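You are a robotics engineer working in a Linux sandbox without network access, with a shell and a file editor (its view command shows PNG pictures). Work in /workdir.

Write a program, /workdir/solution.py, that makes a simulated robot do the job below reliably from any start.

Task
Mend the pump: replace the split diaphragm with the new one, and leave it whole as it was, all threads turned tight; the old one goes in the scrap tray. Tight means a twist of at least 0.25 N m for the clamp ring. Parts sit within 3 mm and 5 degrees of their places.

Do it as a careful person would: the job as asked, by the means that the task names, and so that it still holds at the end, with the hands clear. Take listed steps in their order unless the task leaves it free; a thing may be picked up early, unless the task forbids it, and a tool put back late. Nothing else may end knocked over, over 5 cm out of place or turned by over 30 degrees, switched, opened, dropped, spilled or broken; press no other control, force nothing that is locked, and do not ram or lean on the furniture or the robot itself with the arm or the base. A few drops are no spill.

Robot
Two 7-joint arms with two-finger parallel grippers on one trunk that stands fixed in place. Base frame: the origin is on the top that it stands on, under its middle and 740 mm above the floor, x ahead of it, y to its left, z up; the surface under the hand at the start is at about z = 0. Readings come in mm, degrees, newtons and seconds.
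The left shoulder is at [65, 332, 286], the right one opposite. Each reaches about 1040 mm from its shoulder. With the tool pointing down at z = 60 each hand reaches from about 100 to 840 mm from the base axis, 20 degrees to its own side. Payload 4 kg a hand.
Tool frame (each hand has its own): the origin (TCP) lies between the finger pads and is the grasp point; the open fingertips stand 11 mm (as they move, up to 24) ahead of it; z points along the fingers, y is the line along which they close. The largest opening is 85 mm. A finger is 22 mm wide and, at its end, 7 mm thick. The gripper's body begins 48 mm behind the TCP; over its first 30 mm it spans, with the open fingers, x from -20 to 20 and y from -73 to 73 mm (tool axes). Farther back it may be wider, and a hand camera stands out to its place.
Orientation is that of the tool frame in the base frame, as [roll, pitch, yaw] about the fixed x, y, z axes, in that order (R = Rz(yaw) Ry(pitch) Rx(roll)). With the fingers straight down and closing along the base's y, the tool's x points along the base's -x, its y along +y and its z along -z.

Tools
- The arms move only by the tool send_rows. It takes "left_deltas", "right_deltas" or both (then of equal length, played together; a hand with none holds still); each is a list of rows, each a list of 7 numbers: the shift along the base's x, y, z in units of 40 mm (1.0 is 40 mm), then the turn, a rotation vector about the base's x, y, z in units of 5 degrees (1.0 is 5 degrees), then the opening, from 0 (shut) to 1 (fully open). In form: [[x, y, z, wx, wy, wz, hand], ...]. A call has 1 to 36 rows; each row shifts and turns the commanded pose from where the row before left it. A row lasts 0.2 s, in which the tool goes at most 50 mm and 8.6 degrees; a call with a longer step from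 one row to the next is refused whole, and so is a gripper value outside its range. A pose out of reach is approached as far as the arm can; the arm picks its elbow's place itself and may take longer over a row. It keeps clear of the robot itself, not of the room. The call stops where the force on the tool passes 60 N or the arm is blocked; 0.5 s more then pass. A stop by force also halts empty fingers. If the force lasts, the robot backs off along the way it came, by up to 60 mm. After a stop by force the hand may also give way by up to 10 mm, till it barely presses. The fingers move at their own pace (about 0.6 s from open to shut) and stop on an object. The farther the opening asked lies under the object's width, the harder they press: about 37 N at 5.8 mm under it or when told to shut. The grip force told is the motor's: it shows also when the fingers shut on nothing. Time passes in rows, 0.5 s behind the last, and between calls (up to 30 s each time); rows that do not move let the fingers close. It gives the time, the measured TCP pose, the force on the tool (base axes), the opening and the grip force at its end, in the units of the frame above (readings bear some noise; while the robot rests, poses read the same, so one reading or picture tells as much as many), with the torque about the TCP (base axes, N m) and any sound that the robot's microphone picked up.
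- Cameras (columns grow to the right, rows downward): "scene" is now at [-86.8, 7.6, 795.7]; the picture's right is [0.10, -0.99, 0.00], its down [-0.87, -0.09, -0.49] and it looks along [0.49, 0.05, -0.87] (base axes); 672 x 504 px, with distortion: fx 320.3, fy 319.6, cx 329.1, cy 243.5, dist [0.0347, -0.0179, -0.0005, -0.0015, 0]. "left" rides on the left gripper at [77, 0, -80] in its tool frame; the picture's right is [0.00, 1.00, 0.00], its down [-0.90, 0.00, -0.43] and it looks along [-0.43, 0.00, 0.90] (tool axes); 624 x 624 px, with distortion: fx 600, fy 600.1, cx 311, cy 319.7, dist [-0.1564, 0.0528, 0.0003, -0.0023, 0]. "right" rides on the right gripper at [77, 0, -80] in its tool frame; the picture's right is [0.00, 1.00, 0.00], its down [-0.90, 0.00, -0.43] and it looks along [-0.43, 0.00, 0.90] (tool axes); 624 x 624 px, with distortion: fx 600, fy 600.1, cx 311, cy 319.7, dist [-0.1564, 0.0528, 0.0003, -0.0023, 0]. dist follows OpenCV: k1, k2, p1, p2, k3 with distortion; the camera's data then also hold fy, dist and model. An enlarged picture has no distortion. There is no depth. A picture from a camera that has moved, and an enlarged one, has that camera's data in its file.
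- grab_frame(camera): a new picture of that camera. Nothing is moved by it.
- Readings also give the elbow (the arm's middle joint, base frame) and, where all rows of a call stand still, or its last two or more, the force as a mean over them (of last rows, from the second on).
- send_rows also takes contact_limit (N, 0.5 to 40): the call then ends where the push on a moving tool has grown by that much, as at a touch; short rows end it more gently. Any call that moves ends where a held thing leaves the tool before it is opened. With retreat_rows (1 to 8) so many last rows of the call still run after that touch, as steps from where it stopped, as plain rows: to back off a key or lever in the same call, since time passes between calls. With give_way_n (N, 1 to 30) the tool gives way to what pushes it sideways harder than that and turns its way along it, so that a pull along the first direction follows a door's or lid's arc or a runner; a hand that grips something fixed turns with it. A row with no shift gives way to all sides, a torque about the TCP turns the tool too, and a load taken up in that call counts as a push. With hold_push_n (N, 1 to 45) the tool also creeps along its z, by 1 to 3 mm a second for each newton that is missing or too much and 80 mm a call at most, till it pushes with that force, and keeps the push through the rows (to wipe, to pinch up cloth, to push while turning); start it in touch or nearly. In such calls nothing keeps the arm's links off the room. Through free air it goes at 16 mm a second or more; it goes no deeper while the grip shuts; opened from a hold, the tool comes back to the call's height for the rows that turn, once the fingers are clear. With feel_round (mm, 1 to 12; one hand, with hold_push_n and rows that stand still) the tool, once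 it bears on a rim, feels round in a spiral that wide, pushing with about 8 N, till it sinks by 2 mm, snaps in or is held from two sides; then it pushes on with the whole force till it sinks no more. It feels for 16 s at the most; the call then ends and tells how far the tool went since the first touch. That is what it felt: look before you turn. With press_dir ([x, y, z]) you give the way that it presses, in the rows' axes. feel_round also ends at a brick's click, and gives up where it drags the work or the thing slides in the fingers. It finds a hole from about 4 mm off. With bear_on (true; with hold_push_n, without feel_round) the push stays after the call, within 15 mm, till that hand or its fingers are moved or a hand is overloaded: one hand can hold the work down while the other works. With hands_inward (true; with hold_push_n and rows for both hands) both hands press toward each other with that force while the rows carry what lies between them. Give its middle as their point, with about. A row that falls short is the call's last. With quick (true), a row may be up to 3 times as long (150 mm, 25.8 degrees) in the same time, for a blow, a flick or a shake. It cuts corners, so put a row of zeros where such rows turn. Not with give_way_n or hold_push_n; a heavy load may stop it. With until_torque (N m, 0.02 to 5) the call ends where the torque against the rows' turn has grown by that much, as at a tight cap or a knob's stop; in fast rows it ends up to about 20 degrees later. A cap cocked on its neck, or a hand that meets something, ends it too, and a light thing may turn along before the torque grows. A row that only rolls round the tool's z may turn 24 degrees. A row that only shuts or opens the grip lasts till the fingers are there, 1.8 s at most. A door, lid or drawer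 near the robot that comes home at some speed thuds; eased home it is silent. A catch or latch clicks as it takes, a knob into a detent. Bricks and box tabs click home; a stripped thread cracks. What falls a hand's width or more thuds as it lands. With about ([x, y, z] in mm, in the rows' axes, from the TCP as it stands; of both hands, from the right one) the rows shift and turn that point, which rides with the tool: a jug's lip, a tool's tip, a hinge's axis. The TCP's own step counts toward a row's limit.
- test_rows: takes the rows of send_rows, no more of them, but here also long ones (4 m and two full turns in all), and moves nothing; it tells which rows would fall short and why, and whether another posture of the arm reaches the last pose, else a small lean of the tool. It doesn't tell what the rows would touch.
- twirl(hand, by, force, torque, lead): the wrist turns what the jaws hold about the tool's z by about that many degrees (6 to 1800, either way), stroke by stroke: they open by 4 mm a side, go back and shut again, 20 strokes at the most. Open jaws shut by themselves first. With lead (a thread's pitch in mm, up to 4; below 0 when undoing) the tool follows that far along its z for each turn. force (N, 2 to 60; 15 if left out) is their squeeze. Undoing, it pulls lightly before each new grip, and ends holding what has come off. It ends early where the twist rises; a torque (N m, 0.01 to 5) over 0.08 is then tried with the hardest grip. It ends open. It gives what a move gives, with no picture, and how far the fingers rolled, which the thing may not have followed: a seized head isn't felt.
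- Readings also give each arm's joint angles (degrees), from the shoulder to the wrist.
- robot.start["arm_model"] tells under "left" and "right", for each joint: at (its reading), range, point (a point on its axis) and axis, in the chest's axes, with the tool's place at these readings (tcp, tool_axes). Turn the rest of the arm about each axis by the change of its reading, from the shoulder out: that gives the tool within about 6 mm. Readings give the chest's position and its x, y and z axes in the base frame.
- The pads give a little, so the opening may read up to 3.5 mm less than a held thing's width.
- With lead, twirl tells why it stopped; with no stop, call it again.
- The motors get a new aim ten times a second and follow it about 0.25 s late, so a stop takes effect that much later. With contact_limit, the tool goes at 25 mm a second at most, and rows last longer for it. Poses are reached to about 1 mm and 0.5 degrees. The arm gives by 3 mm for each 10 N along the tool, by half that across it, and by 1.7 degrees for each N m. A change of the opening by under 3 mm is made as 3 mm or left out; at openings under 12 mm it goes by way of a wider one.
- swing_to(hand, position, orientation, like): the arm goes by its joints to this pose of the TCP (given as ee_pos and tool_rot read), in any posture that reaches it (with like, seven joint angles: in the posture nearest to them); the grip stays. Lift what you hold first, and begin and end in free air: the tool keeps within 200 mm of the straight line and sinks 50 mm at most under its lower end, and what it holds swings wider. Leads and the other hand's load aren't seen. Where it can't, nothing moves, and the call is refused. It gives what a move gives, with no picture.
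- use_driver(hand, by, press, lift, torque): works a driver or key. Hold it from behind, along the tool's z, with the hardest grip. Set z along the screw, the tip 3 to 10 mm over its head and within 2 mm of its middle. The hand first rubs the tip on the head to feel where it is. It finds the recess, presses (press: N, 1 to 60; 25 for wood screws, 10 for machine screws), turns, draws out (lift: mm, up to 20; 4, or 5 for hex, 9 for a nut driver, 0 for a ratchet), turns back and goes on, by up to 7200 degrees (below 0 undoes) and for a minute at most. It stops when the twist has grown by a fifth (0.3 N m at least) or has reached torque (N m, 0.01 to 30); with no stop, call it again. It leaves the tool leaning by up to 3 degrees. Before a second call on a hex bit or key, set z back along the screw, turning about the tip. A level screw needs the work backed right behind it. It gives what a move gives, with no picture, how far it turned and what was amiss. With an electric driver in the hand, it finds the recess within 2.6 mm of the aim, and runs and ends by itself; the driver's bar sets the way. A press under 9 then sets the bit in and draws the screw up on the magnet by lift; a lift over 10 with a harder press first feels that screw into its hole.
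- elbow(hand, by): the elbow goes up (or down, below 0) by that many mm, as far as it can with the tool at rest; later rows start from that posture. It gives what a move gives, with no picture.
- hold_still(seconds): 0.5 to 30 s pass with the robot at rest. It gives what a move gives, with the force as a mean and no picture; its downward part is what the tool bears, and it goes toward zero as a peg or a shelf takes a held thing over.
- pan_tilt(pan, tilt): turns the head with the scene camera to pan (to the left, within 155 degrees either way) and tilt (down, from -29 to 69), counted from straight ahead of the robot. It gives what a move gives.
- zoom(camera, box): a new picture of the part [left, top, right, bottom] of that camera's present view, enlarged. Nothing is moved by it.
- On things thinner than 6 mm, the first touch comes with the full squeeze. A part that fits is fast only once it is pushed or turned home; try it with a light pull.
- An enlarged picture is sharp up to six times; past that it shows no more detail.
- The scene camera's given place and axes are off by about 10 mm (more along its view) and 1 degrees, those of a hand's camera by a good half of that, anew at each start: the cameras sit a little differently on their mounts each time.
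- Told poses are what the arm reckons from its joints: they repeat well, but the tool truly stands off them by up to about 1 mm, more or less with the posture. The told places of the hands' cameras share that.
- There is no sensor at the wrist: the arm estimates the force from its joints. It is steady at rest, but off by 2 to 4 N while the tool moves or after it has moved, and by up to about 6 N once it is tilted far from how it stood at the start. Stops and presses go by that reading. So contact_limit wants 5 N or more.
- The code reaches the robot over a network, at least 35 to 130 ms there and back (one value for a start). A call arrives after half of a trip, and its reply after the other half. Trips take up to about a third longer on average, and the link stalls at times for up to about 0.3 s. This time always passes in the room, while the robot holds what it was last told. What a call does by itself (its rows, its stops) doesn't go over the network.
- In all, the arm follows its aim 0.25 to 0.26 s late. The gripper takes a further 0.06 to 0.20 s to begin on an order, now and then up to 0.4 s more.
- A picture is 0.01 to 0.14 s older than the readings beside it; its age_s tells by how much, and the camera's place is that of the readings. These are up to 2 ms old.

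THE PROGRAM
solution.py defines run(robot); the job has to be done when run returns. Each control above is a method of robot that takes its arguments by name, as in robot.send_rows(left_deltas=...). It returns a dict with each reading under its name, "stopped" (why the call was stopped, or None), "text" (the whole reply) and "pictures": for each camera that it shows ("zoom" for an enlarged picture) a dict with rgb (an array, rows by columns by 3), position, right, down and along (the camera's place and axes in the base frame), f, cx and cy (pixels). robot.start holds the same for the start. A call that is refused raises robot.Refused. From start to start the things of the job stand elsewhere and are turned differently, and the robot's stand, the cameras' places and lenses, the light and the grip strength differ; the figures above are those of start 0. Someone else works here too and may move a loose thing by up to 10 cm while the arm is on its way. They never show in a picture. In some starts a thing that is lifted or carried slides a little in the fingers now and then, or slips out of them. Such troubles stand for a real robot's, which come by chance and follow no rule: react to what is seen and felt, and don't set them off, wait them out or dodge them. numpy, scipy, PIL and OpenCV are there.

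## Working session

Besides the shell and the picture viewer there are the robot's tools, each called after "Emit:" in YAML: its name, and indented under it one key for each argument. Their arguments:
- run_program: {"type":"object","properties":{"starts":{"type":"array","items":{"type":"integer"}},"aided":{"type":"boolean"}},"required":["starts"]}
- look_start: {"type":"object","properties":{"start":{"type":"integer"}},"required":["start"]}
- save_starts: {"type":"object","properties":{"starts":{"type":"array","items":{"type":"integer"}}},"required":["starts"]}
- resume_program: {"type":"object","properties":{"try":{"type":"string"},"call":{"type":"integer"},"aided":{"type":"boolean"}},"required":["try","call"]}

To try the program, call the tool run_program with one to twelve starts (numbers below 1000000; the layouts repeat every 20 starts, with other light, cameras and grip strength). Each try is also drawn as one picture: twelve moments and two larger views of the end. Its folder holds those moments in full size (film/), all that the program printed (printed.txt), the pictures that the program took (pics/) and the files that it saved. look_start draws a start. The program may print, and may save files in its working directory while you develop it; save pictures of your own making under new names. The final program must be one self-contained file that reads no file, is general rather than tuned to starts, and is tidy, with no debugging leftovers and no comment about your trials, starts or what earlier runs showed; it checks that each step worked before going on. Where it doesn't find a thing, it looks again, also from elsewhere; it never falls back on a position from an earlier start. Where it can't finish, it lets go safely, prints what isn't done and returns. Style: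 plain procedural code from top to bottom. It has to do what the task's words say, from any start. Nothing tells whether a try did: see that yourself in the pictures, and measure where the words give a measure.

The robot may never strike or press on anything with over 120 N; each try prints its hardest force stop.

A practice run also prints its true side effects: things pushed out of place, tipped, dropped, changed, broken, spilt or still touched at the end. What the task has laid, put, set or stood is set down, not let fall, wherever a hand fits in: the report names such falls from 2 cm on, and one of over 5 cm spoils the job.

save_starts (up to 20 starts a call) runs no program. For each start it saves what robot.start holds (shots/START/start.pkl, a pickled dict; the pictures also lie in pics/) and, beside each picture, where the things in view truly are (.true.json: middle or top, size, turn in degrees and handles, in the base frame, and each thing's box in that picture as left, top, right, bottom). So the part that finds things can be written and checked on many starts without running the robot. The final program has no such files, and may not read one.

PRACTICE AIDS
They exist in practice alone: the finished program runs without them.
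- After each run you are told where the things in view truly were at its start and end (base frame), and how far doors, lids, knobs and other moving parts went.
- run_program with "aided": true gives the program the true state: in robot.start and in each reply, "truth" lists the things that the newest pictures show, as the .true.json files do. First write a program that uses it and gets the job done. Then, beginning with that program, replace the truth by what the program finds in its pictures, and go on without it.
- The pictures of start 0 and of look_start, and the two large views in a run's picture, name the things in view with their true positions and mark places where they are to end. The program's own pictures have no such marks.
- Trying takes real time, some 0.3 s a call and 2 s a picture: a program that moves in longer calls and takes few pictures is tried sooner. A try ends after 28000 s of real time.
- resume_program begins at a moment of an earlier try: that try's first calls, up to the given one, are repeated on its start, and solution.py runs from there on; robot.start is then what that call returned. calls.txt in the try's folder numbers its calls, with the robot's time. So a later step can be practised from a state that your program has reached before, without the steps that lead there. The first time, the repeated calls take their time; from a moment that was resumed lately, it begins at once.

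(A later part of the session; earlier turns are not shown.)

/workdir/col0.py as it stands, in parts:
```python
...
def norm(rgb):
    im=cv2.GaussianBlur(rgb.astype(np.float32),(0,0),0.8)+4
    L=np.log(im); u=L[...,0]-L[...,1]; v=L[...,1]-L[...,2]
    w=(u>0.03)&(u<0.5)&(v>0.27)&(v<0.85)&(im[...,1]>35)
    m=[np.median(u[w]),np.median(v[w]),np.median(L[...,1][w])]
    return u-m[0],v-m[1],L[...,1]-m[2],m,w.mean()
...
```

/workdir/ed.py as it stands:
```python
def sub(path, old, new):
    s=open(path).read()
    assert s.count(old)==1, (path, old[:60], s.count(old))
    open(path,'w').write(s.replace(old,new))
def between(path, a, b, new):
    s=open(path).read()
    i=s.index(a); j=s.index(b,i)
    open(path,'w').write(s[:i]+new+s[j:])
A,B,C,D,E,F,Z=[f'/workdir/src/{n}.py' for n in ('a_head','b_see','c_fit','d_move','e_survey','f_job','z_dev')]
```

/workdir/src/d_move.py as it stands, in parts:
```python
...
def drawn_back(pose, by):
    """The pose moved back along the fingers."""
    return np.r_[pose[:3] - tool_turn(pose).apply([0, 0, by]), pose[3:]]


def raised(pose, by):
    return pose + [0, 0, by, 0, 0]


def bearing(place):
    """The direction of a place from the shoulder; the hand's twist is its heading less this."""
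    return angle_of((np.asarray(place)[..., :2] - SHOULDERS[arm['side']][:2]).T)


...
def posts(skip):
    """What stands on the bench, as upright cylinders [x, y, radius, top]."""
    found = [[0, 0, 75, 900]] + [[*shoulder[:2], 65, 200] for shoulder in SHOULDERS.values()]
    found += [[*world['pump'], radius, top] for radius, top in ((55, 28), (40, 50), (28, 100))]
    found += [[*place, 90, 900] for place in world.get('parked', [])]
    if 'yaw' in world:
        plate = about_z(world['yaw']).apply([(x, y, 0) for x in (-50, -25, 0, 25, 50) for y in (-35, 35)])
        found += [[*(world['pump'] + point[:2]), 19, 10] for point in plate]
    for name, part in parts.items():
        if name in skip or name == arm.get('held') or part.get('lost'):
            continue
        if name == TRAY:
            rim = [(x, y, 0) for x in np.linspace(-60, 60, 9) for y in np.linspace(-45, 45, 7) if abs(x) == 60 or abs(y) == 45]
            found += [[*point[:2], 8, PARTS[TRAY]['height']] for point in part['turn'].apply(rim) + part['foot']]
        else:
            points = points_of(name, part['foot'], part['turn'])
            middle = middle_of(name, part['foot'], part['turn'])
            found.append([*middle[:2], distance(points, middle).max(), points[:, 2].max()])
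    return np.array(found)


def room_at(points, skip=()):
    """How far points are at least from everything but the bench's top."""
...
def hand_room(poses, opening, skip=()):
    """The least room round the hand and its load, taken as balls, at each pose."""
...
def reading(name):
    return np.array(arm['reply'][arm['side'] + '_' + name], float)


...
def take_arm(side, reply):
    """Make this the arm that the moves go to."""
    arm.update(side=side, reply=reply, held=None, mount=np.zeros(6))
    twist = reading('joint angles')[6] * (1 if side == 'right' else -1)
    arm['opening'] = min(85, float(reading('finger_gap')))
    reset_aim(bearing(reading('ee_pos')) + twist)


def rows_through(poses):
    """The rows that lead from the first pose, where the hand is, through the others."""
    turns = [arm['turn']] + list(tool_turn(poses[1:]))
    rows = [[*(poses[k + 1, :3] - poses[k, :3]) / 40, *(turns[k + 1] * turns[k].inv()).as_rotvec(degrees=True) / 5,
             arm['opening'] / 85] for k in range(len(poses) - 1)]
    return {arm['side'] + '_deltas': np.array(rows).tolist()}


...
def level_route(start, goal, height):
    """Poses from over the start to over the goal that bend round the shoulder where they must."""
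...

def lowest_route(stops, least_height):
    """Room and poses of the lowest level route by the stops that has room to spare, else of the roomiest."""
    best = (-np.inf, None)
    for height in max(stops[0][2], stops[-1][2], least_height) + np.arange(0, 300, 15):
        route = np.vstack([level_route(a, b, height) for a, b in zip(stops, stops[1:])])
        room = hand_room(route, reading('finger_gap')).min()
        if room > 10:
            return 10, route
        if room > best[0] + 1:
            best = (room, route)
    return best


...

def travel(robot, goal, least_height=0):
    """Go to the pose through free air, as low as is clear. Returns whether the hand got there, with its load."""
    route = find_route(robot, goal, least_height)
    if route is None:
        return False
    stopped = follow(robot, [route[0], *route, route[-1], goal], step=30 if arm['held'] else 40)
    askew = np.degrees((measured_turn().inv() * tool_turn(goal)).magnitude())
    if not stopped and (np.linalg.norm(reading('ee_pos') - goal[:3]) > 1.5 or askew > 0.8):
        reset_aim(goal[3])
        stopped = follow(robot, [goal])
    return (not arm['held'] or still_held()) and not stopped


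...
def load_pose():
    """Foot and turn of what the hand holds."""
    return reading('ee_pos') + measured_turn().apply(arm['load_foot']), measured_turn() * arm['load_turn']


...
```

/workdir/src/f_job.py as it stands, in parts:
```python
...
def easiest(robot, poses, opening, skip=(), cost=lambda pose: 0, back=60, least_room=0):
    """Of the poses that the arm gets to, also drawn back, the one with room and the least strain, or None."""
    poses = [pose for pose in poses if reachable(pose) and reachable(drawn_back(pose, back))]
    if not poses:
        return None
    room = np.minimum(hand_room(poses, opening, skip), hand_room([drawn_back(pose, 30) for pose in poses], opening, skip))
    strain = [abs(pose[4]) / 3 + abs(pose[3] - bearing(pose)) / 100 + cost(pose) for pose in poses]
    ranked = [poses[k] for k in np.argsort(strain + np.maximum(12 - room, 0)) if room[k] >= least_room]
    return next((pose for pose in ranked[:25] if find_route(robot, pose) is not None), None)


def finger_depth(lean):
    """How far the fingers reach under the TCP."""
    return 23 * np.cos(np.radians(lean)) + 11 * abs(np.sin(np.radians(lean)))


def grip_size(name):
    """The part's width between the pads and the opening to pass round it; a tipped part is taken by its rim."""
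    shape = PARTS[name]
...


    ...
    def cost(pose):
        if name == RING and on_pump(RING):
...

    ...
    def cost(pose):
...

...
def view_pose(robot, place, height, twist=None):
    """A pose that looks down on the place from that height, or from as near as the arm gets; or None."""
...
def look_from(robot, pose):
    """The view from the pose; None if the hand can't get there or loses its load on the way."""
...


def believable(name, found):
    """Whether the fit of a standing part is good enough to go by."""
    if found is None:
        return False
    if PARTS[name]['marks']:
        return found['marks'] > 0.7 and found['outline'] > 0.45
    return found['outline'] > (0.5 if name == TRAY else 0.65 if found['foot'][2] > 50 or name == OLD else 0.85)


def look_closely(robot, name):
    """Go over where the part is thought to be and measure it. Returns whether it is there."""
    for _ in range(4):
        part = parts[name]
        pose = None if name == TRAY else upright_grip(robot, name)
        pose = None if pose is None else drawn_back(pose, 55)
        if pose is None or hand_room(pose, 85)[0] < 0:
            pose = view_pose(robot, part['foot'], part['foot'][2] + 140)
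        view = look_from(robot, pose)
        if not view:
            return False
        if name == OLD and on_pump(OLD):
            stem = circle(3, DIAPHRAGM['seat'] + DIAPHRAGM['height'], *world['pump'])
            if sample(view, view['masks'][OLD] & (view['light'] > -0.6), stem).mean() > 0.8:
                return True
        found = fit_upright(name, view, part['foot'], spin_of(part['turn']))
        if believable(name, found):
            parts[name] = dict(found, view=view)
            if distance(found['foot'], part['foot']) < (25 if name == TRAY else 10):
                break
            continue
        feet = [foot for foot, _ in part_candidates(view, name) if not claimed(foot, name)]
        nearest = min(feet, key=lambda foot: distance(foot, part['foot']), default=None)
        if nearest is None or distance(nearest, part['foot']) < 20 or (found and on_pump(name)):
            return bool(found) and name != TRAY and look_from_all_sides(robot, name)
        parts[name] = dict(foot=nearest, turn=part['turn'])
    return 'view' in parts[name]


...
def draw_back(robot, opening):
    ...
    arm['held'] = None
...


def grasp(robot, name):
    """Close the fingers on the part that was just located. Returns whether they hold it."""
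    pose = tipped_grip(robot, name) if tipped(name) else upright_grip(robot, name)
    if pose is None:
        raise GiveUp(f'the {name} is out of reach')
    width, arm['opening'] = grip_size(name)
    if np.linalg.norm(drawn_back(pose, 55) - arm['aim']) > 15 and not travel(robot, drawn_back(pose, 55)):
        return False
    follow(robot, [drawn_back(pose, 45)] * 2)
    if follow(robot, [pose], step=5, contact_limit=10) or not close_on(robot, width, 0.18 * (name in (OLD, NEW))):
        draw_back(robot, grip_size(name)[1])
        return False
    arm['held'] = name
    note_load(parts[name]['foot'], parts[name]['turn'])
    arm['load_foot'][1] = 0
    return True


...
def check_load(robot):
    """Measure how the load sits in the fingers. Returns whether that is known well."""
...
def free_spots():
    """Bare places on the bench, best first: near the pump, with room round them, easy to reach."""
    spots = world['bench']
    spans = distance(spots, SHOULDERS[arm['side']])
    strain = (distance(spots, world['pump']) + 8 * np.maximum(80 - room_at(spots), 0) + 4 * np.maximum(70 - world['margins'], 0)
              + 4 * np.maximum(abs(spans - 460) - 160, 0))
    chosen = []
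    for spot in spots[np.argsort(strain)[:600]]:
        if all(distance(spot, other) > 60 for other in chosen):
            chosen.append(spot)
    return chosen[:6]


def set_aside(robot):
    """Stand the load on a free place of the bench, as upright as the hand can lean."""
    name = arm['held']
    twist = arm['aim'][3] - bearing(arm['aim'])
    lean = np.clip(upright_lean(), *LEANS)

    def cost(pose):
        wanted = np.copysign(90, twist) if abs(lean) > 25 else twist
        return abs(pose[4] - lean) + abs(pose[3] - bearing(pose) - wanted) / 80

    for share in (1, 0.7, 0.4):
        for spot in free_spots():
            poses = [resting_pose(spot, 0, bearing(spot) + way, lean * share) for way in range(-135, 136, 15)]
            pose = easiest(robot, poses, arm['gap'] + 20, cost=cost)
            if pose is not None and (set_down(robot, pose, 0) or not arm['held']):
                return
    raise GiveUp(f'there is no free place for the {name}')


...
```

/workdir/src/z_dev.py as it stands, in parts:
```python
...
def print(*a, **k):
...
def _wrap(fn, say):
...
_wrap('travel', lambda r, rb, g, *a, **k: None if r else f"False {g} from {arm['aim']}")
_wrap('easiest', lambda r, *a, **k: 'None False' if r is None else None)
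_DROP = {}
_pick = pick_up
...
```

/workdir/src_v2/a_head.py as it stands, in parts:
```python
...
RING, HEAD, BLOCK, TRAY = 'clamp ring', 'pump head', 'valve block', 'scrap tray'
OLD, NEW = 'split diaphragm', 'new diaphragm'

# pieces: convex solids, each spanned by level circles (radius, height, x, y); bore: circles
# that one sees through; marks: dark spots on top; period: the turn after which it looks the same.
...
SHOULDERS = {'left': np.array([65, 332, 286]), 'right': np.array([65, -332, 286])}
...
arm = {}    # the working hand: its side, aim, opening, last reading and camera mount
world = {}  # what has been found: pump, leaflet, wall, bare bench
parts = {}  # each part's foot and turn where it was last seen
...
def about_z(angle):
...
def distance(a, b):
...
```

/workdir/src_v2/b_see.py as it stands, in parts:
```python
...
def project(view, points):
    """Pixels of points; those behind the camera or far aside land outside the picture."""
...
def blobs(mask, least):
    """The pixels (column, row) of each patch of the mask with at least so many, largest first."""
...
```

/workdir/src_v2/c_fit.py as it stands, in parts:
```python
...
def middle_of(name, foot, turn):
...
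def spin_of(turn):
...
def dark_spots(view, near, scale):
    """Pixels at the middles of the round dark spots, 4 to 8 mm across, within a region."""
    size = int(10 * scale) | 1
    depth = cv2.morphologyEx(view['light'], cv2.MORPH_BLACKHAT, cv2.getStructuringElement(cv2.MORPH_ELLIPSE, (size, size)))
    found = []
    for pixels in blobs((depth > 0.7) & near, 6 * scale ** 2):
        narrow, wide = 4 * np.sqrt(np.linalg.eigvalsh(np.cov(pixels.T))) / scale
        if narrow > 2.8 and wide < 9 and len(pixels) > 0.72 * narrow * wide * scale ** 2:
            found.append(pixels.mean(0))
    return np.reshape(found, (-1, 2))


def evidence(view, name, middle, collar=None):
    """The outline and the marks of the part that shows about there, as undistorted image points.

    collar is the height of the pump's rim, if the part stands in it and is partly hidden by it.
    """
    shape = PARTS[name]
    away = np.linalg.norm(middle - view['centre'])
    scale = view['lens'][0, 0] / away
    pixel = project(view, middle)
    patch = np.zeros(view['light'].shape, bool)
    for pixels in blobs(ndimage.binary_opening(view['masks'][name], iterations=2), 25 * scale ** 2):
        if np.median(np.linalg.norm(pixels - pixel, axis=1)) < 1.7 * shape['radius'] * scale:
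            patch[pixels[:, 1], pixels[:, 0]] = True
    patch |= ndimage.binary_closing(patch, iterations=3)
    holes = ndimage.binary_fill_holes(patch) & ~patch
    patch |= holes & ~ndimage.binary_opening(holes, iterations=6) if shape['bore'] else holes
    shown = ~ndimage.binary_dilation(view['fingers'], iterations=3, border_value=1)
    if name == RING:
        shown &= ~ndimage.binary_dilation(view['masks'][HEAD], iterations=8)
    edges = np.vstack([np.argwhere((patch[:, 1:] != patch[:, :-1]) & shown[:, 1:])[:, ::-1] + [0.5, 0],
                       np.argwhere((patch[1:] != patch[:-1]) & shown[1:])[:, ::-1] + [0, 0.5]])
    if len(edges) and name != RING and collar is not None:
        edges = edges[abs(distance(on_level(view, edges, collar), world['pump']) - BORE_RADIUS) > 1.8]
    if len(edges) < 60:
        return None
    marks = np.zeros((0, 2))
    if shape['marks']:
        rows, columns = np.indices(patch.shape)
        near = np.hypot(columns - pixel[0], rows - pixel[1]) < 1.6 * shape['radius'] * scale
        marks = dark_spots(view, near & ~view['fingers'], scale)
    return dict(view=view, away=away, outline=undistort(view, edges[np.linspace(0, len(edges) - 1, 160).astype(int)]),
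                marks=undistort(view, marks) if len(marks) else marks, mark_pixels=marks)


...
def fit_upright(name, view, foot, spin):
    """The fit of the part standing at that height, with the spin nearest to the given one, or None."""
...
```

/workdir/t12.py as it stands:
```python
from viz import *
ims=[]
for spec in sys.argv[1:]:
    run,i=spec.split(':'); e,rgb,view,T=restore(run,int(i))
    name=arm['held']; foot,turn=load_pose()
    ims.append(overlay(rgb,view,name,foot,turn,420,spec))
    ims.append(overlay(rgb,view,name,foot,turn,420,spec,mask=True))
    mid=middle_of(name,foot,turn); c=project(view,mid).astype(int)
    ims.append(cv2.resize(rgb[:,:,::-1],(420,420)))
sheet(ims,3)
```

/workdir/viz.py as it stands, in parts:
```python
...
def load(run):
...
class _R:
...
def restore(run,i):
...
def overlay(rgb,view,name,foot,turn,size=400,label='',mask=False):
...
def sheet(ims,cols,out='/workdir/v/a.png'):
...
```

```bash
cd /workdir && grep -B6 -m1 'travel False \[ 270. -151. 155' <(sed -E 's/ +/ /g' runs/022_start217/dev.txt) | cut -c1-200; grep -E "park|set_down True" runs/022_start217/dev.txt | cut -c1-170 | head -5; grep -h '^\[test' runs/022*/dev.txt | sed -E 's/\(row [0-9]+: //; s/;.*//' | sort | uniq -c | sort -rn | head; grep -E '^\[(4[5-9][0-9]|5[01][0-9])\|' runs/022_start26/dev.txt | grep -v turn_ring | cut -c1-200; cat t11.py
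```

```text
[276|35] grasp new diaphragm True aim [ 284.8 -279.7 32. -62.8 0. ] gap 10.0 30.4
[280|36] check_load new diaphragm True [ 0.9 0.6 31.9] tilt 0.5 fits [(1.0, 0.0, 0.5), (1.0, 0.0, 7.7)] [ 0.1 -1.8 1.9] | err [ 0.4 -0.7 0.6] spin 0.0 T tilt 0 z 114.0 yaw 109.0
[282|36] lower new diaphragm True foot [ 0.1 0.9 88. ] F [-0.5 1. 0.6] at [0.2 0.8]
[289|37] locate new diaphragm [ 270.1 -150.1 88. ] tilt 0 fit 1.00 m0.0 | err [-0.9 -0.1 -0. ] spin 0.0 T tilt 0 z 88.0 yaw 108.0
[293|38] locate valve block [ 19.6 -160. 0. ] tilt 0 fit 0.80 m1.0 | err [-0.4 -1. -0.5] spin -0.4 T tilt 0 z 0.0 yaw -176.0
[297|38] grasp valve block True aim [ 19.6 -160. 33.5 -140.4 0. ] gap 34.8 30.7
[298|38] travel False [ 270. -151. 155.4 -54.1 0.1] from [ 19.6 -160. 53.5 -140.4 0. ]
[4|-1] park right [ 255.9 -522.9  390.    90.     0. ] j [ -4.5  -7.6  34.5  97.    4.3  89.4 128.8]
[68|7] set_down True pose [ 130.6 -149.5   21.7   37.7   -0.1] j [106.2  43.8  39.6  97.9 -34.3  51.1 -90. ] model [-82.3  45.1   0.   98.1   0.1  36.8 120.1]
[88|9] set_down True pose [149.6 -39.8  29.8 -17.1   0. ] j [ 93.3  29.8  23.3 117.8 -19.5  35.8 -40. ] model [-77.2  36.4   0.  118.8   0.   24.8  60.1]
[108|11] set_down True pose [  20.6 -159.7   34.  -155.2    0.1] j [89.2 39.  -8.3 94.8  7.1 46.5 54.7] model [-95.2  44.4   0.   96.2   0.1  39.4 -59.9]
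[134|14] set_down True pose [300.  119.1  35.9 -42.2  -0. ] j [ 57.9  23.5  21.8 128.  -16.8  31.2  18.8] model [-42.2  31.6   0.  130.5  -0.   17.9  -0. ]
     81 [test] joint 6, 7 at its end (1 is at the shoulder)
     54 [test] the arm would meet the robot's body
[450|65] check_load clamp ring True [-2.5  0.6 22.2] tilt 1.0 fits [(0.98, 0.0, 1.0), (0.99, 0.0, 1.4)] [0.4 0.1 0.5] | err [-1.  -0.9  0.2] spin 0.0 T tilt 0 z 160.0 yaw 53.0
[452|65] lower clamp ring True foot [ 0.1 -0.6 98.6] F [-1.4 -0.8  2.5] at [ 0.1 -0.6]
[459|66] locate clamp ring [479.4 508.3  98.6] tilt 0 fit 1.00 m0.0 | err [-1.6 -0.7  0.6] spin 0.0 T tilt 0 z 98.0 yaw 54.0
[463|67] locate pump head [479.2 508.4 100. ] tilt 0 fit 0.80 m1.0 | err [-1.8 -0.6  0. ] spin 0.5 T tilt 0 z 100.0 yaw 45.0
[499|68] locate clamp ring [479.4 508.1  92. ] tilt 0 fit 0.99 m0.0 | err [-1.6 -0.9  0. ] spin 0.0 T tilt 0 z 92.0 yaw 48.0
[515|72] look_from_all_sides pump head False fits [(0.5, 1.0, 0), (0.5, 1.0, 0), (0.34, 0.0, 88), (0.32, 0.0, 102), (0.25, 0.0, 154), (0.31, 0.2, 159)]
[515|72] look_closely pump head FAILED
from viz import *
ims=[]
for a in sys.argv[1:]:
    run,i,n=a.split(':'); n=globals()[n]
    e,rgb,view,T=restore(run,int(i))
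    f=fit_upright(n,view,parts[n]['foot'],spin_of(parts[n]['turn']))
    ims.append(overlay(rgb,view,n,f['foot'],f['turn'],size=330,label=a+' %.2f'%f['outline']))
sheet(ims,4)
```

```bash
cd /workdir && python3 t11.py 022_start26:67:HEAD 022_start26:69:HEAD 022_start26:70:HEAD 022_start26:71:HEAD && python3 - <<'EOF'
import cv2,numpy as np
from viz import *
a=cv2.imread('v/a.png')
ims=[]
for i in (67,69,70,71):
    e,rgb,view,T=restore('022_start26',i)
    ims.append(overlay(rgb,view,HEAD,np.r_[world['pump'],100],about_z(45),size=330,mask=True))
cv2.imwrite('v/a.png',np.vstack([a,np.hstack(ims)]))
EOF
```

```text
(no output)
```

View /workdir/v/a.png

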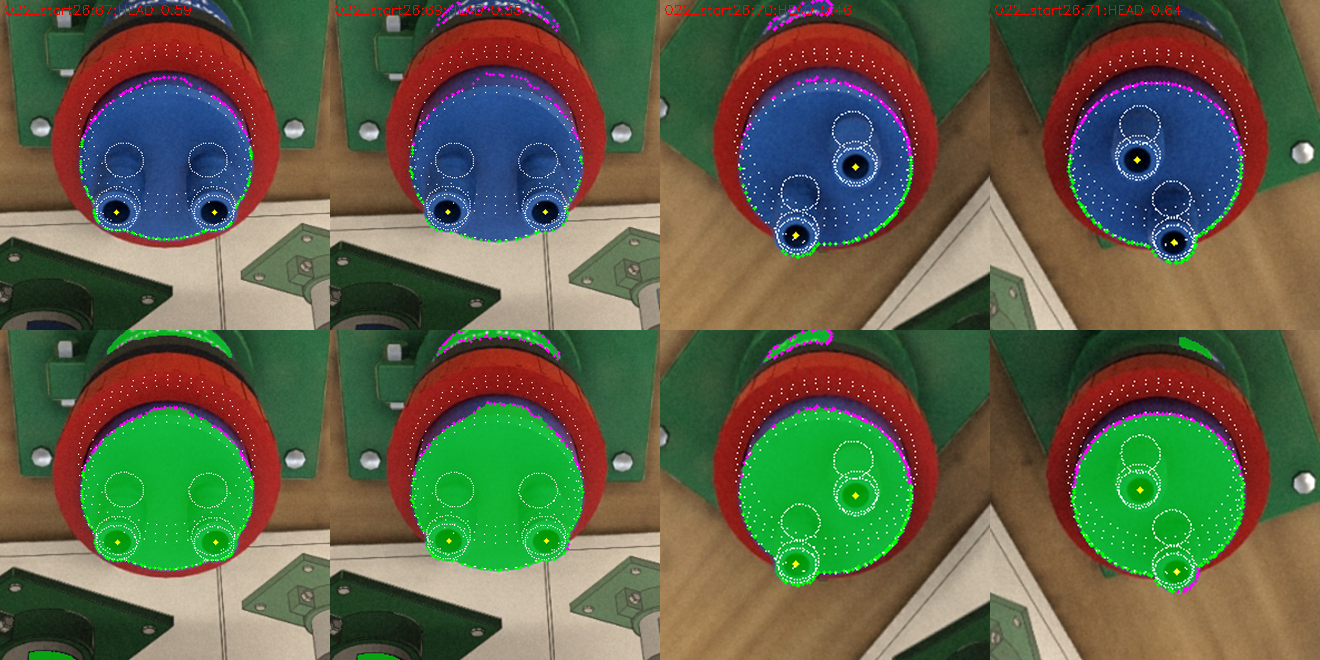

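```bash
cd /workdir && python3 - <<'EOF'
from ed import *
sub(A, "OLD, NEW = 'split diaphragm', 'new diaphragm'\n", "OLD, NEW = 'split diaphragm', 'new diaphragm'\nSELF = \"the robot's own body\"\n")
between(D, "    found = [[0, 0, 75, 900]]", "    if 'yaw' in world:", '''    found = [[*world['pump'], radius, top] for radius, top in ((55, 28), (40, 50), (28, 100))]
    if SELF not in skip:
        found += [[0, 0, 75, 900]] + [[*shoulder[:2], 65, 200] for shoulder in SHOULDERS.values()]
        found += [[*place, 90, 900] for place in world.get('parked', [])]
''')
between(D, "def lowest_route(", "def travel(", '''def lowest_route(stops, least_height, skip):
    """Room and poses of the lowest level route by the stops that has room to spare, else of the roomiest."""
    best = (-np.inf, None)
    for height in max(stops[0][2], stops[-1][2], least_height) + np.arange(0, 300, 15):
        route = np.vstack([level_route(a, b, height) for a, b in zip(stops, stops[1:])])
        room = hand_room(route, reading('finger_gap'), skip).min()
        if room > 10:
            return 10, route
        if room > best[0] + 1:
            best = (room, route)
    return best


def find_route(robot, goal, least_height=0):
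    """A free route that the arm can follow: straight, else with the hand upright, else by way of the pump; or None.

    How near it may pass the robot's own body is left to the robot, if there is no wider way.
    """
    start = arm['aim']
    if arm['held'] and abs(goal[4] - start[4]) > 15:
        least_height = max(least_height, 80)
    twist = (start[3] - bearing(start) + goal[3] - bearing(goal)) / 2
    over_pump = np.r_[world['pump'], 0, bearing(world['pump']) + twist, 0]
    upright = [start * [1, 1, 1, 1, 0], goal * [1, 1, 1, 1, 0]]
    least_room = min(hand_room([raised(start, 300), raised(goal, 300)], 85, [SELF]).min(), 0) - 5
    for skip in ([], [SELF]):
        options = [lowest_route([start, *stops, goal], least_height, skip) for stops in ([], upright, [upright[0], over_pump, upright[1]])]
        for room, route in sorted(options, key=lambda option: -option[0]):
            poses = np.vstack([start, route[np.linspace(0, len(route) - 1, min(len(route), 35)).astype(int)], goal])
            if room > least_room and 'fall short' not in robot.test_rows(**rows_through(poses))['text']:
                return route
    return None


''')
sub(D, "arm.update(side=side, reply=reply, held=None, mount=np.zeros(6))", "arm.update(side=side, reply=reply, held=None, mount=np.zeros(6), failed_grips=[])")
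between(F, "    room = np.minimum(hand_room(poses, opening, skip)", "def finger_depth", '''    swept = poses + [drawn_back(pose, 30) for pose in poses]
    room, room_from_things = (hand_room(swept, opening, [*skip, *own]).reshape(2, -1).min(0) for own in ([], [SELF]))
    strain = [abs(pose[4]) / 3 + abs(pose[3] - bearing(pose)) / 100 + cost(pose)
              + 20 * sum(np.linalg.norm(pose - failed) < 14 for failed in arm['failed_grips']) for pose in poses]
    ranked = [poses[k] for k in np.argsort(strain + np.maximum(12 - room, 0)) if room_from_things[k] >= least_room]
    return next((pose for pose in ranked[:20] if find_route(robot, pose) is not None), None)


''')
sub(F, '''        draw_back(robot, grip_size(name)[1])
        return False
''', '''        arm['failed_grips'].append(pose)
        draw_back(robot, grip_size(name)[1])
        return False
''')
sub(F, '''    if np.linalg.norm(drawn_back(pose, 55) - arm['aim']) > 15 and not travel(robot, drawn_back(pose, 55)):
''', '''    if np.linalg.norm(drawn_back(pose, 55) - arm['aim']) > 15 and not travel(robot, drawn_back(pose, 55)):
        arm['failed_grips'].append(pose)
''')
sub(F, '''        return found['marks'] > 0.7 and found['outline'] > 0.45
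''', '''        in_place = found['foot'][2] > 50 and distance(found['foot'], world['pump']) < 2
        return found['marks'] > 0.7 and found['outline'] > (0.25 if in_place else 0.45)
''')
sub(C, "< 1.7 * shape['radius'] * scale:", "< (1.2 if collar else 1.7) * shape['radius'] * scale:")
between(F, "    strain = (distance(spots, world['pump']) + 8", "def set_aside", '''    cramped = (2 * np.maximum(80 - room_at(spots), 0) + np.maximum(150 - room_at(spots + [0, 0, 300]), 0)
               + np.maximum(70 - world['margins'], 0) + np.maximum(abs(spans - 460) - 160, 0))
    chosen = []
    for spot in spots[np.argsort(distance(spots, world['pump']) + 4 * cramped)[:1200]]:
        if all(distance(spot, other) > 60 for other in chosen):
            chosen.append(spot)
    return chosen[:14]


''')
sub(F, '''        pose = None if pose is None else drawn_back(pose, 55)
        if pose is None or hand_room(pose, 85)[0] < 0:
            pose = view_pose(robot, part['foot'], part['foot'][2] + 140)
        view = look_from(robot, pose)
''', '''        view = pose is not None and hand_room(drawn_back(pose, 55), 85)[0] > 0 and look_from(robot, drawn_back(pose, 55))
        view = view or look_from(robot, view_pose(robot, part['foot'], part['foot'][2] + 140))
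''')
sub(Z, "_wrap('easiest', lambda r, *a, **k: 'None False' if r is None else None)\n", "")
EOF
./build.sh f_job.py z_dev.py; grep -h "check_load.*False" runs/022*/dev.txt | cut -c1-220; python3 t12.py 022_start205:53 022_start203:31
```

```text
1570 ../solution.py
[282|31] check_load valve block False [-0.4  0.2 33.3] tilt 0.1 fits [(0.6, 0.4, 0.1), (0.6, 0.4, 1.3)] [0.3 0.1 0.1] | err [-0.4 -0.8 -0.3] spin 0.2 T tilt 0 z 121.0 yaw -90.0
[598|53] check_load valve block False [-0.4 -0.2 33.3] tilt 0.1 fits [(0.59, 0.4, 0.1), (0.59, 0.4, 0.9)] [-0.3  0.5 -0.7] | err [-0.6  0.8 -0.1] spin -0.1 T tilt 1 z 121.0 yaw -45.0
```

View /workdir/v/a.png

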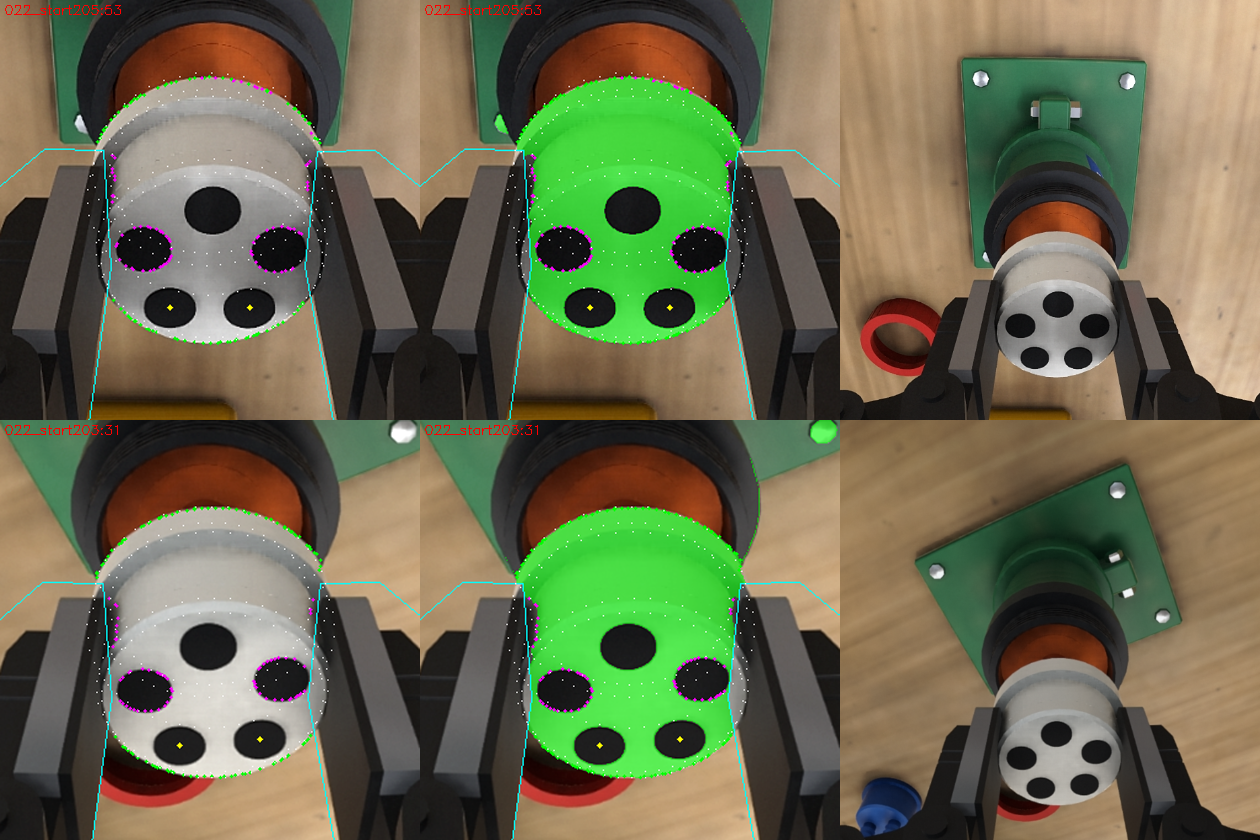

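```bash
cd /workdir && grep -h "check_load" runs/01[4-9]*/dev.txt runs/02*/dev.txt | sed -E 's/^\[[0-9|]+\] check_load //' | python3 -c "
import sys,re,collections,numpy as np
R=collections.defaultdict(list)
for l in sys.stdin:
    m=re.match(r'([a-z ]+) (True|False) \[(.*?)\] tilt ([\d.]+) fits (\[.*?\)\])',l)
    if not m: continue
    f=eval(m[5]); lf=[float(x) for x in m[3].split()]
    R[m[1]].append((f[0][0],f[0][1],f[1][0],f[1][2],*lf))
for k,v in R.items():
    v=np.array(v); print(k,len(v)); print('  outline',np.percentile(v[:,0],[0,5,20,50]).round(2),'marks',np.percentile(v[:,1],[0,5,20,50]),'x',np.percentile(v[:,4],[0,5,50,95,100]).round(1),'z',np.percentile(v[:,6],[0,5,50,95,100]).round(1),'slid tilt',np.percentile(v[:,3],[50,90,100]))
"
```

```text
new diaphragm 33
  outline [0.57 0.6  0.76 0.94] marks [0. 0. 0. 0.] x [-1.8 -0.4  0.4  3.3  3.6] z [31.3 31.5 31.9 32.7 56.1] slid tilt [ 8.3 25.  40.9]
valve block 30
  outline [0.32 0.46 0.62 0.71] marks [0.4 0.4 0.6 0.6] x [-1.2 -0.9 -0.2  0.4  1.9] z [32.8 33.  33.4 34.1 37. ] slid tilt [0.85 2.01 3.3 ]
pump head 27
  outline [0.72 0.89 0.94 1.  ] marks [0.  0.  0.1 1. ] x [-1.8 -0.9  0.5  1.4  1.6] z [27.7 27.9 28.7 29.1 29.5] slid tilt [0.7 3.2 6.7]
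clamp ring 26
  outline [0.82 0.92 0.97 1.  ] marks [0. 0. 0. 0.] x [-2.5 -0.9 -0.1  0.6  0.9] z [21.4 21.6 22.2 22.4 22.5] slid tilt [1.55 1.9  2.1 ]
```

```bash
cd /workdir && cat > t13.py <<'EOF'
from viz import *
import glob,collections
R=collections.defaultdict(list)
for pat in sys.argv[1:]:
  for d in sorted(glob.glob(pat)):
    run=d.split('/')[1]
    for i,e in enumerate(load(run)):
        if 'check_load' not in e['stack']: continue
        e,rgb,view,T=restore(run,i); n=arm['held']
        fits=[]; old=fit_part
        def fp(*a): r=old(*a); fits.append(r); return r
        check_load.__globals__['fit_part']=fp
        ok=check_load(_R(dict(e['pic'],rgb=rgb),'x') if 0 else type('R',(),{'grab_frame':lambda s,camera:{'pictures':{camera:dict(e['pic'],rgb=rgb)}}})())
        check_load.__globals__['fit_part']=old
        err=middle_of(n,*load_pose())-T[n]['centre'] if n in T else np.zeros(3)
        R[n].append((round(float(fits[0]['outline']),2),round(float(fits[0]['marks']),1),round(float(fits[1]['outline']),2),bool(ok),round(float(np.linalg.norm(err)),1),run[:3]+run[9:],i))
    load.__globals__['_cache'].clear()
for k,v in R.items(): print(k,len(v),'fails',sum(not x[3] for x in v),'\n  ',sorted(v)[:4],'\n  ',sorted(v,key=lambda x:-x[4])[:2])
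EOF
python3 - <<'EOF'
from ed import *
sub(C, "holes = ndimage.binary_fill_holes(patch) & ~patch\n", "holes = ndimage.binary_fill_holes(patch | view['fingers']) & ~patch & ~view['fingers']\n")
sub(C, "size = int(10 * scale) | 1", "size = int(11 * scale) | 1")
sub(C, "wide < 9 and", "wide < 10 and")
EOF
python3 t13.py 'runs/022*' 'runs/016*' 'runs/020*' 2>&1 | tail -20; python3 t5.py 'runs/022*' 2>&1 | cut -c1-250 | tail -14
```

```text
new diaphragm 27 fails 0 
   [(0.83, 0.0, 1.0, True, 1.0, '01637', 17), (0.89, 0.0, 1.0, True, 2.0, '01629', 18), (0.97, 0.0, 1.0, True, 1.2, '02226', 33), (0.98, 0.0, 1.0, True, 0.9, '02026', 26)] 
   [(1.0, 0.0, 1.0, True, 2.6, '022204', 25), (1.0, 0.0, 1.0, True, 2.5, '022205', 38)]
valve block 23 fails 0 
   [(0.46, 1.0, 0.47, True, 1.2, '02226', 40), (0.56, 1.0, 1.0, True, 1.0, '01634', 21), (0.69, 1.0, 0.69, True, 0.9, '022205', 55), (0.74, 1.0, 0.79, True, 2.1, '01629', 21)] 
   [(0.74, 1.0, 0.79, True, 2.1, '01629', 21), (0.97, 1.0, 0.99, True, 1.4, '022209', 20)]
pump head 22 fails 0 
   [(0.91, 1.0, 0.92, True, 1.7, '02226', 53), (0.94, 1.0, 1.0, True, 1.7, '02031', 26), (0.99, 0.0, 1.0, True, 0.5, '01637', 23), (0.99, 0.0, 1.0, True, 1.1, '022203', 36)] 
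   [(1.0, 1.0, 1.0, True, 1.9, '022210', 24), (1.0, 0.5, 0.99, True, 1.9, '01629', 24)]
clamp ring 21 fails 0 
   [(0.9, 0.0, 0.89, True, 1.4, '01636', 27), (0.96, 0.0, 0.97, True, 1.0, '01635', 28), (0.97, 0.0, 0.97, True, 0.7, '022210', 27), (0.97, 0.0, 0.97, True, 0.9, '01623', 26)] 
   [(1.0, 0.0, 1.0, True, 1.7, '022205', 66), (0.99, 0.0, 1.0, True, 1.7, '02031', 29)]
('clamp ring', np.True_) 32 [(0.93, 0.0, '04', 10), (0.93, 0.0, '07', 7), (0.94, 0.0, '01', 7), (0.94, 0.0, '01', 43)] 
('clamp ring', np.False_) 24 [(0.99, 0.0, '02', 8), (0.99, 0.0, '07', 8), (0.99, 0.0, '07', 32), (0.99, 0.0, '09', 29)] 
('pump head', np.True_) 32 [(0.59, 1.0, '02', 45), (0.59, 1.0, '03', 41), (0.59, 1.0, '04', 38), (0.59, 1.0, '05', 68)] [(1.0, 1.0, '01', 9), (1.0, 1.0, '01', 38)]
('valve block', np.True_) 22 [(0.38, 1.0, '05', 56), (0.87, 1.0, '01', 15), (0.99, 1.0, '05', 11), (1.0, 1.0, '01', 26)] [(0.87, 1.0, '01', 15), (1.0, 1.0, '01', 26)]
('valve block', np.False_) 27 [(0.74, 1.0, '05', 51), (0.76, 1.0, '10', 20), (0.77, 1.0, '10', 12), (0.8, 1.0, '17', 38)] [(0.99, 1.0, '01', 16), (0.99, 1.0, '01', 24)]
('scrap tray', np.False_) 22 [(0.82, 0.0, '02', 14), (0.84, 0.0, '08', 14), (0.86, 0.0, '03', 14), (0.86, 0.0, '17', 14)] 
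('split diaphragm', np.False_) 14 [(0.72, 0.0, '04', 20), (0.97, 0.0, '10', 15), (0.99, 0.0, '01', 19), (0.99, 0.0, '09', 15)] 
('in tray', 0) 14 [(np.False_, 0, '04', 18), (np.False_, 0, '05', 29), (np.True_, 0, '01', 19), (np.True_, 0, '02', 15)] 
('new diaphragm', np.False_) 23 [(1.0, 0.0, '01', 21), (1.0, 0.0, '02', 16), (1.0, 0.0, '02', 22), (1.0, 0.0, '02', 23)] 
('new diaphragm', np.True_) 20 [(0, 0, '01', 41), (0, 0, '02', 44), (0, 0, '03', 40), (0, 0, '04', 37)] 
('pump head', np.False_) 26 [(0.99, 1.0, '07', 10), (0.99, 1.0, '07', 29), (0.99, 1.0, '26', 52), (1.0, 1.0, '01', 35)] [(1.0, 1.0, '01', 35), (1.0, 1.0, '01', 36)]
```

```bash
cd /workdir && python3 - <<'EOF'
from viz import *
ims=[];ms=[]
for run,i,n in (('022_start205',56,BLOCK),('022_start26',40,BLOCK),('022_start210',20,BLOCK),('022_start204',20,OLD)):
    e,rgb,view,T=restore(run,i)
    p=load_pose() if arm['held'] else (lambda f:(f['foot'],f['turn']))(fit_upright(n,view,parts[n]['foot'],spin_of(parts[n]['turn'])))
    ims.append(overlay(rgb,view,n,*p,size=330,label=f'{run}:{i}')); ms.append(overlay(rgb,view,n,*p,size=330,mask=True))
sheet(ims+ms,4)
EOF
grep "split" runs/022_start204/dev.txt | cut -c1-160
```

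```text
[119|16] locate split diaphragm [ 220.3 -499.4   88. ] tilt 0 fit -1.00 m-1.0 | err [0.3 0.6 0. ] spin 0.0 T tilt 0 z 88.0 yaw -90.0
[123|16] grasp split diaphragm True aim [ 220.3 -499.4  120.   -45.4    0. ] gap 9.5 27.8
[dev nodrop] split diaphragm [ 140.  -790.    75.     9.3  -70. ]
[136|18] locate split diaphragm [  98.  -818.5    0. ] tilt 0 fit 1.00 m0.0 | err [-1.   0.5  0. ] spin 0.0 T tilt 0 z 0.0 yaw -15.0
[140|18] grasp split diaphragm True aim [  98.  -818.5   32.   -91.8    0. ] gap 9.9 27.9
[150|19] lower split diaphragm True foot [ 30.8 269.2   6.5] F [0.9 0.1 0.2] at [0.7 0.2]
[157|20] locate split diaphragm [ 250.4 -229.5    4. ] tilt 0 fit 0.72 m0.0 | err [-1.6 -0.5 -0. ] spin 0.0 T tilt 0 z 4.0 yaw 105.0
```

View /workdir/v/a.png

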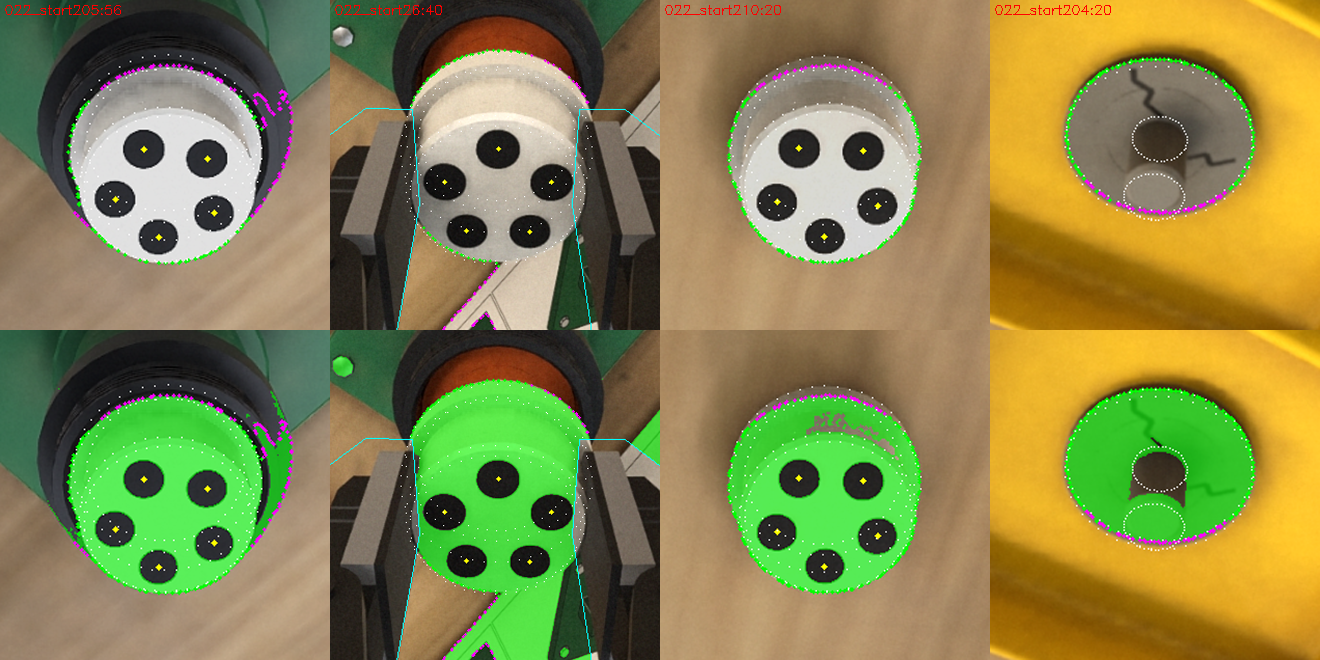

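```bash
cd /workdir && python3 - <<'EOF'
from ed import *
between(C, "    pixel = project(view, middle)\n", "    patch |= ndimage.binary_closing", '''    column, row = project(view, middle)
    rows, columns = np.indices(view['light'].shape)
    radii = np.hypot(columns - column, rows - row) / (shape['radius'] * scale)
    patch = np.zeros(radii.shape, bool)
    for pixels in blobs(ndimage.binary_opening(view['masks'][name] & (radii < 2.3), iterations=2), 25 * scale ** 2):
        if np.median(radii[pixels[:, 1], pixels[:, 0]]) < 1.5:
            patch[pixels[:, 1], pixels[:, 0]] = True
''')
sub(C, "shown = ~ndimage.binary_dilation(view['fingers'], iterations=3, border_value=1)", "shown = ~ndimage.binary_dilation(view['fingers'], iterations=3, border_value=1) & (radii < 2.2)")
between(C, "    marks = np.zeros((0, 2))\n    if shape['marks']:", "    return dict(view=view, away=away", '''    marks = dark_spots(view, (radii < 1.6) & ~view['fingers'], scale) if shape['marks'] else np.zeros((0, 2))
''')
sub(F, "return found['marks'] > 0.7 and found['outline'] > (0.25 if in_place else 0.45)", "return found['marks'] > 0.7 and found['outline'] > (0.2 if in_place or name == BLOCK else 0.45)")
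EOF
python3 t13.py 'runs/022*' 'runs/016*' 2>&1 | cut -c1-200| tail -20; python3 t5.py 'runs/022*' 2>&1 | cut -c1-170 | tail -14
```

```text
new diaphragm 22 fails 0 
   [(0.83, 0.0, 1.0, True, 1.0, '01637', 17), (0.89, 0.0, 1.0, True, 2.0, '01629', 18), (0.97, 0.0, 1.0, True, 1.2, '02226', 33), (0.99, 0.0, 1.0, True, 0.8, '022208', 20)] 
   [(1.0, 0.0, 1.0, True, 2.6, '022204', 25), (1.0, 0.0, 1.0, True, 2.5, '022205', 38)]
valve block 21 fails 0 
   [(0.51, 1.0, 0.51, True, 1.2, '02226', 40), (0.56, 1.0, 1.0, True, 1.0, '01634', 21), (0.69, 1.0, 0.69, True, 0.9, '022205', 55), (0.74, 1.0, 0.79, True, 2.1, '01629', 21)] 
   [(0.74, 1.0, 0.79, True, 2.1, '01629', 21), (0.97, 1.0, 0.99, True, 1.4, '022209', 20)]
pump head 20 fails 0 
   [(0.91, 1.0, 0.92, True, 1.7, '02226', 53), (0.99, 0.0, 1.0, True, 0.5, '01637', 23), (0.99, 0.0, 1.0, True, 1.1, '022203', 36), (0.99, 0.0, 1.0, True, 1.2, '01635', 25)] 
   [(1.0, 1.0, 1.0, True, 1.9, '022210', 24), (1.0, 0.5, 0.99, True, 1.9, '01629', 24)]
clamp ring 19 fails 0 
   [(0.9, 0.0, 0.89, True, 1.4, '01636', 27), (0.96, 0.0, 0.97, True, 1.0, '01635', 28), (0.97, 0.0, 0.97, True, 0.7, '022210', 27), (0.97, 0.0, 0.97, True, 0.9, '01623', 26)] 
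   [(1.0, 0.0, 1.0, True, 1.7, '022205', 66), (0.97, 0.0, 0.99, True, 1.5, '01629', 27)]
('clamp ring', np.True_) 32 [(0.93, 0.0, '04', 10), (0.93, 0.0, '07', 7), (0.94, 0.0, '01', 7), (0.94, 0.0, '01', 43)] 
('clamp ring', np.False_) 24 [(0.99, 0.0, '02', 8), (0.99, 0.0, '07', 8), (0.99, 0.0, '07', 32), (0.99, 0.0, '09', 29)] 
('pump head', np.True_) 32 [(0.59, 1.0, '02', 45), (0.59, 1.0, '03', 41), (0.59, 1.0, '04', 38), (0.59, 1.0, '05', 68)] [(1.0, 1.0, '01', 9), (1.0, 1.0, '01', 38)]
('valve block', np.True_) 22 [(0.38, 1.0, '05', 56), (0.87, 1.0, '01', 15), (0.99, 1.0, '05', 11), (1.0, 1.0, '01', 26)] [(0.87, 1.0, '01', 15), (1.0, 1.0, '01', 26)]
('valve block', np.False_) 27 [(0.74, 1.0, '05', 51), (0.76, 1.0, '10', 20), (0.77, 1.0, '10', 12), (0.8, 1.0, '17', 38)] [(0.99, 1.0, '01', 16), (0.99, 1.0, '01', 24)]
('scrap tray', np.False_) 22 [(0.82, 0.0, '02', 14), (0.84, 0.0, '08', 14), (0.86, 0.0, '03', 14), (0.86, 0.0, '17', 14)] 
('split diaphragm', np.False_) 14 [(0.72, 0.0, '04', 20), (0.97, 0.0, '10', 15), (0.99, 0.0, '01', 19), (0.99, 0.0, '09', 15)] 
('in tray', 0) 14 [(np.False_, 0, '04', 18), (np.False_, 0, '05', 29), (np.True_, 0, '01', 19), (np.True_, 0, '02', 15)] 
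('new diaphragm', np.False_) 23 [(1.0, 0.0, '01', 21), (1.0, 0.0, '02', 16), (1.0, 0.0, '02', 22), (1.0, 0.0, '02', 23)] 
('new diaphragm', np.True_) 20 [(0, 0, '01', 41), (0, 0, '02', 44), (0, 0, '03', 40), (0, 0, '04', 37)] 
('pump head', np.False_) 26 [(0.99, 1.0, '07', 10), (0.99, 1.0, '07', 29), (0.99, 1.0, '26', 52), (1.0, 1.0, '01', 35)] [(1.0, 1.0, '01', 35), (1.0, 1.0, '01', 36)]
```

```bash
cd /workdir && sed -i "s/^_SEED = .*/_SEED = 0; _PDROP = 0.45; _KINDS = ['pump', 'pump', 'carry']/" src/z_dev.py && ./build.sh f_job.py z_dev.py
```

```text
1568 ../solution.py
```

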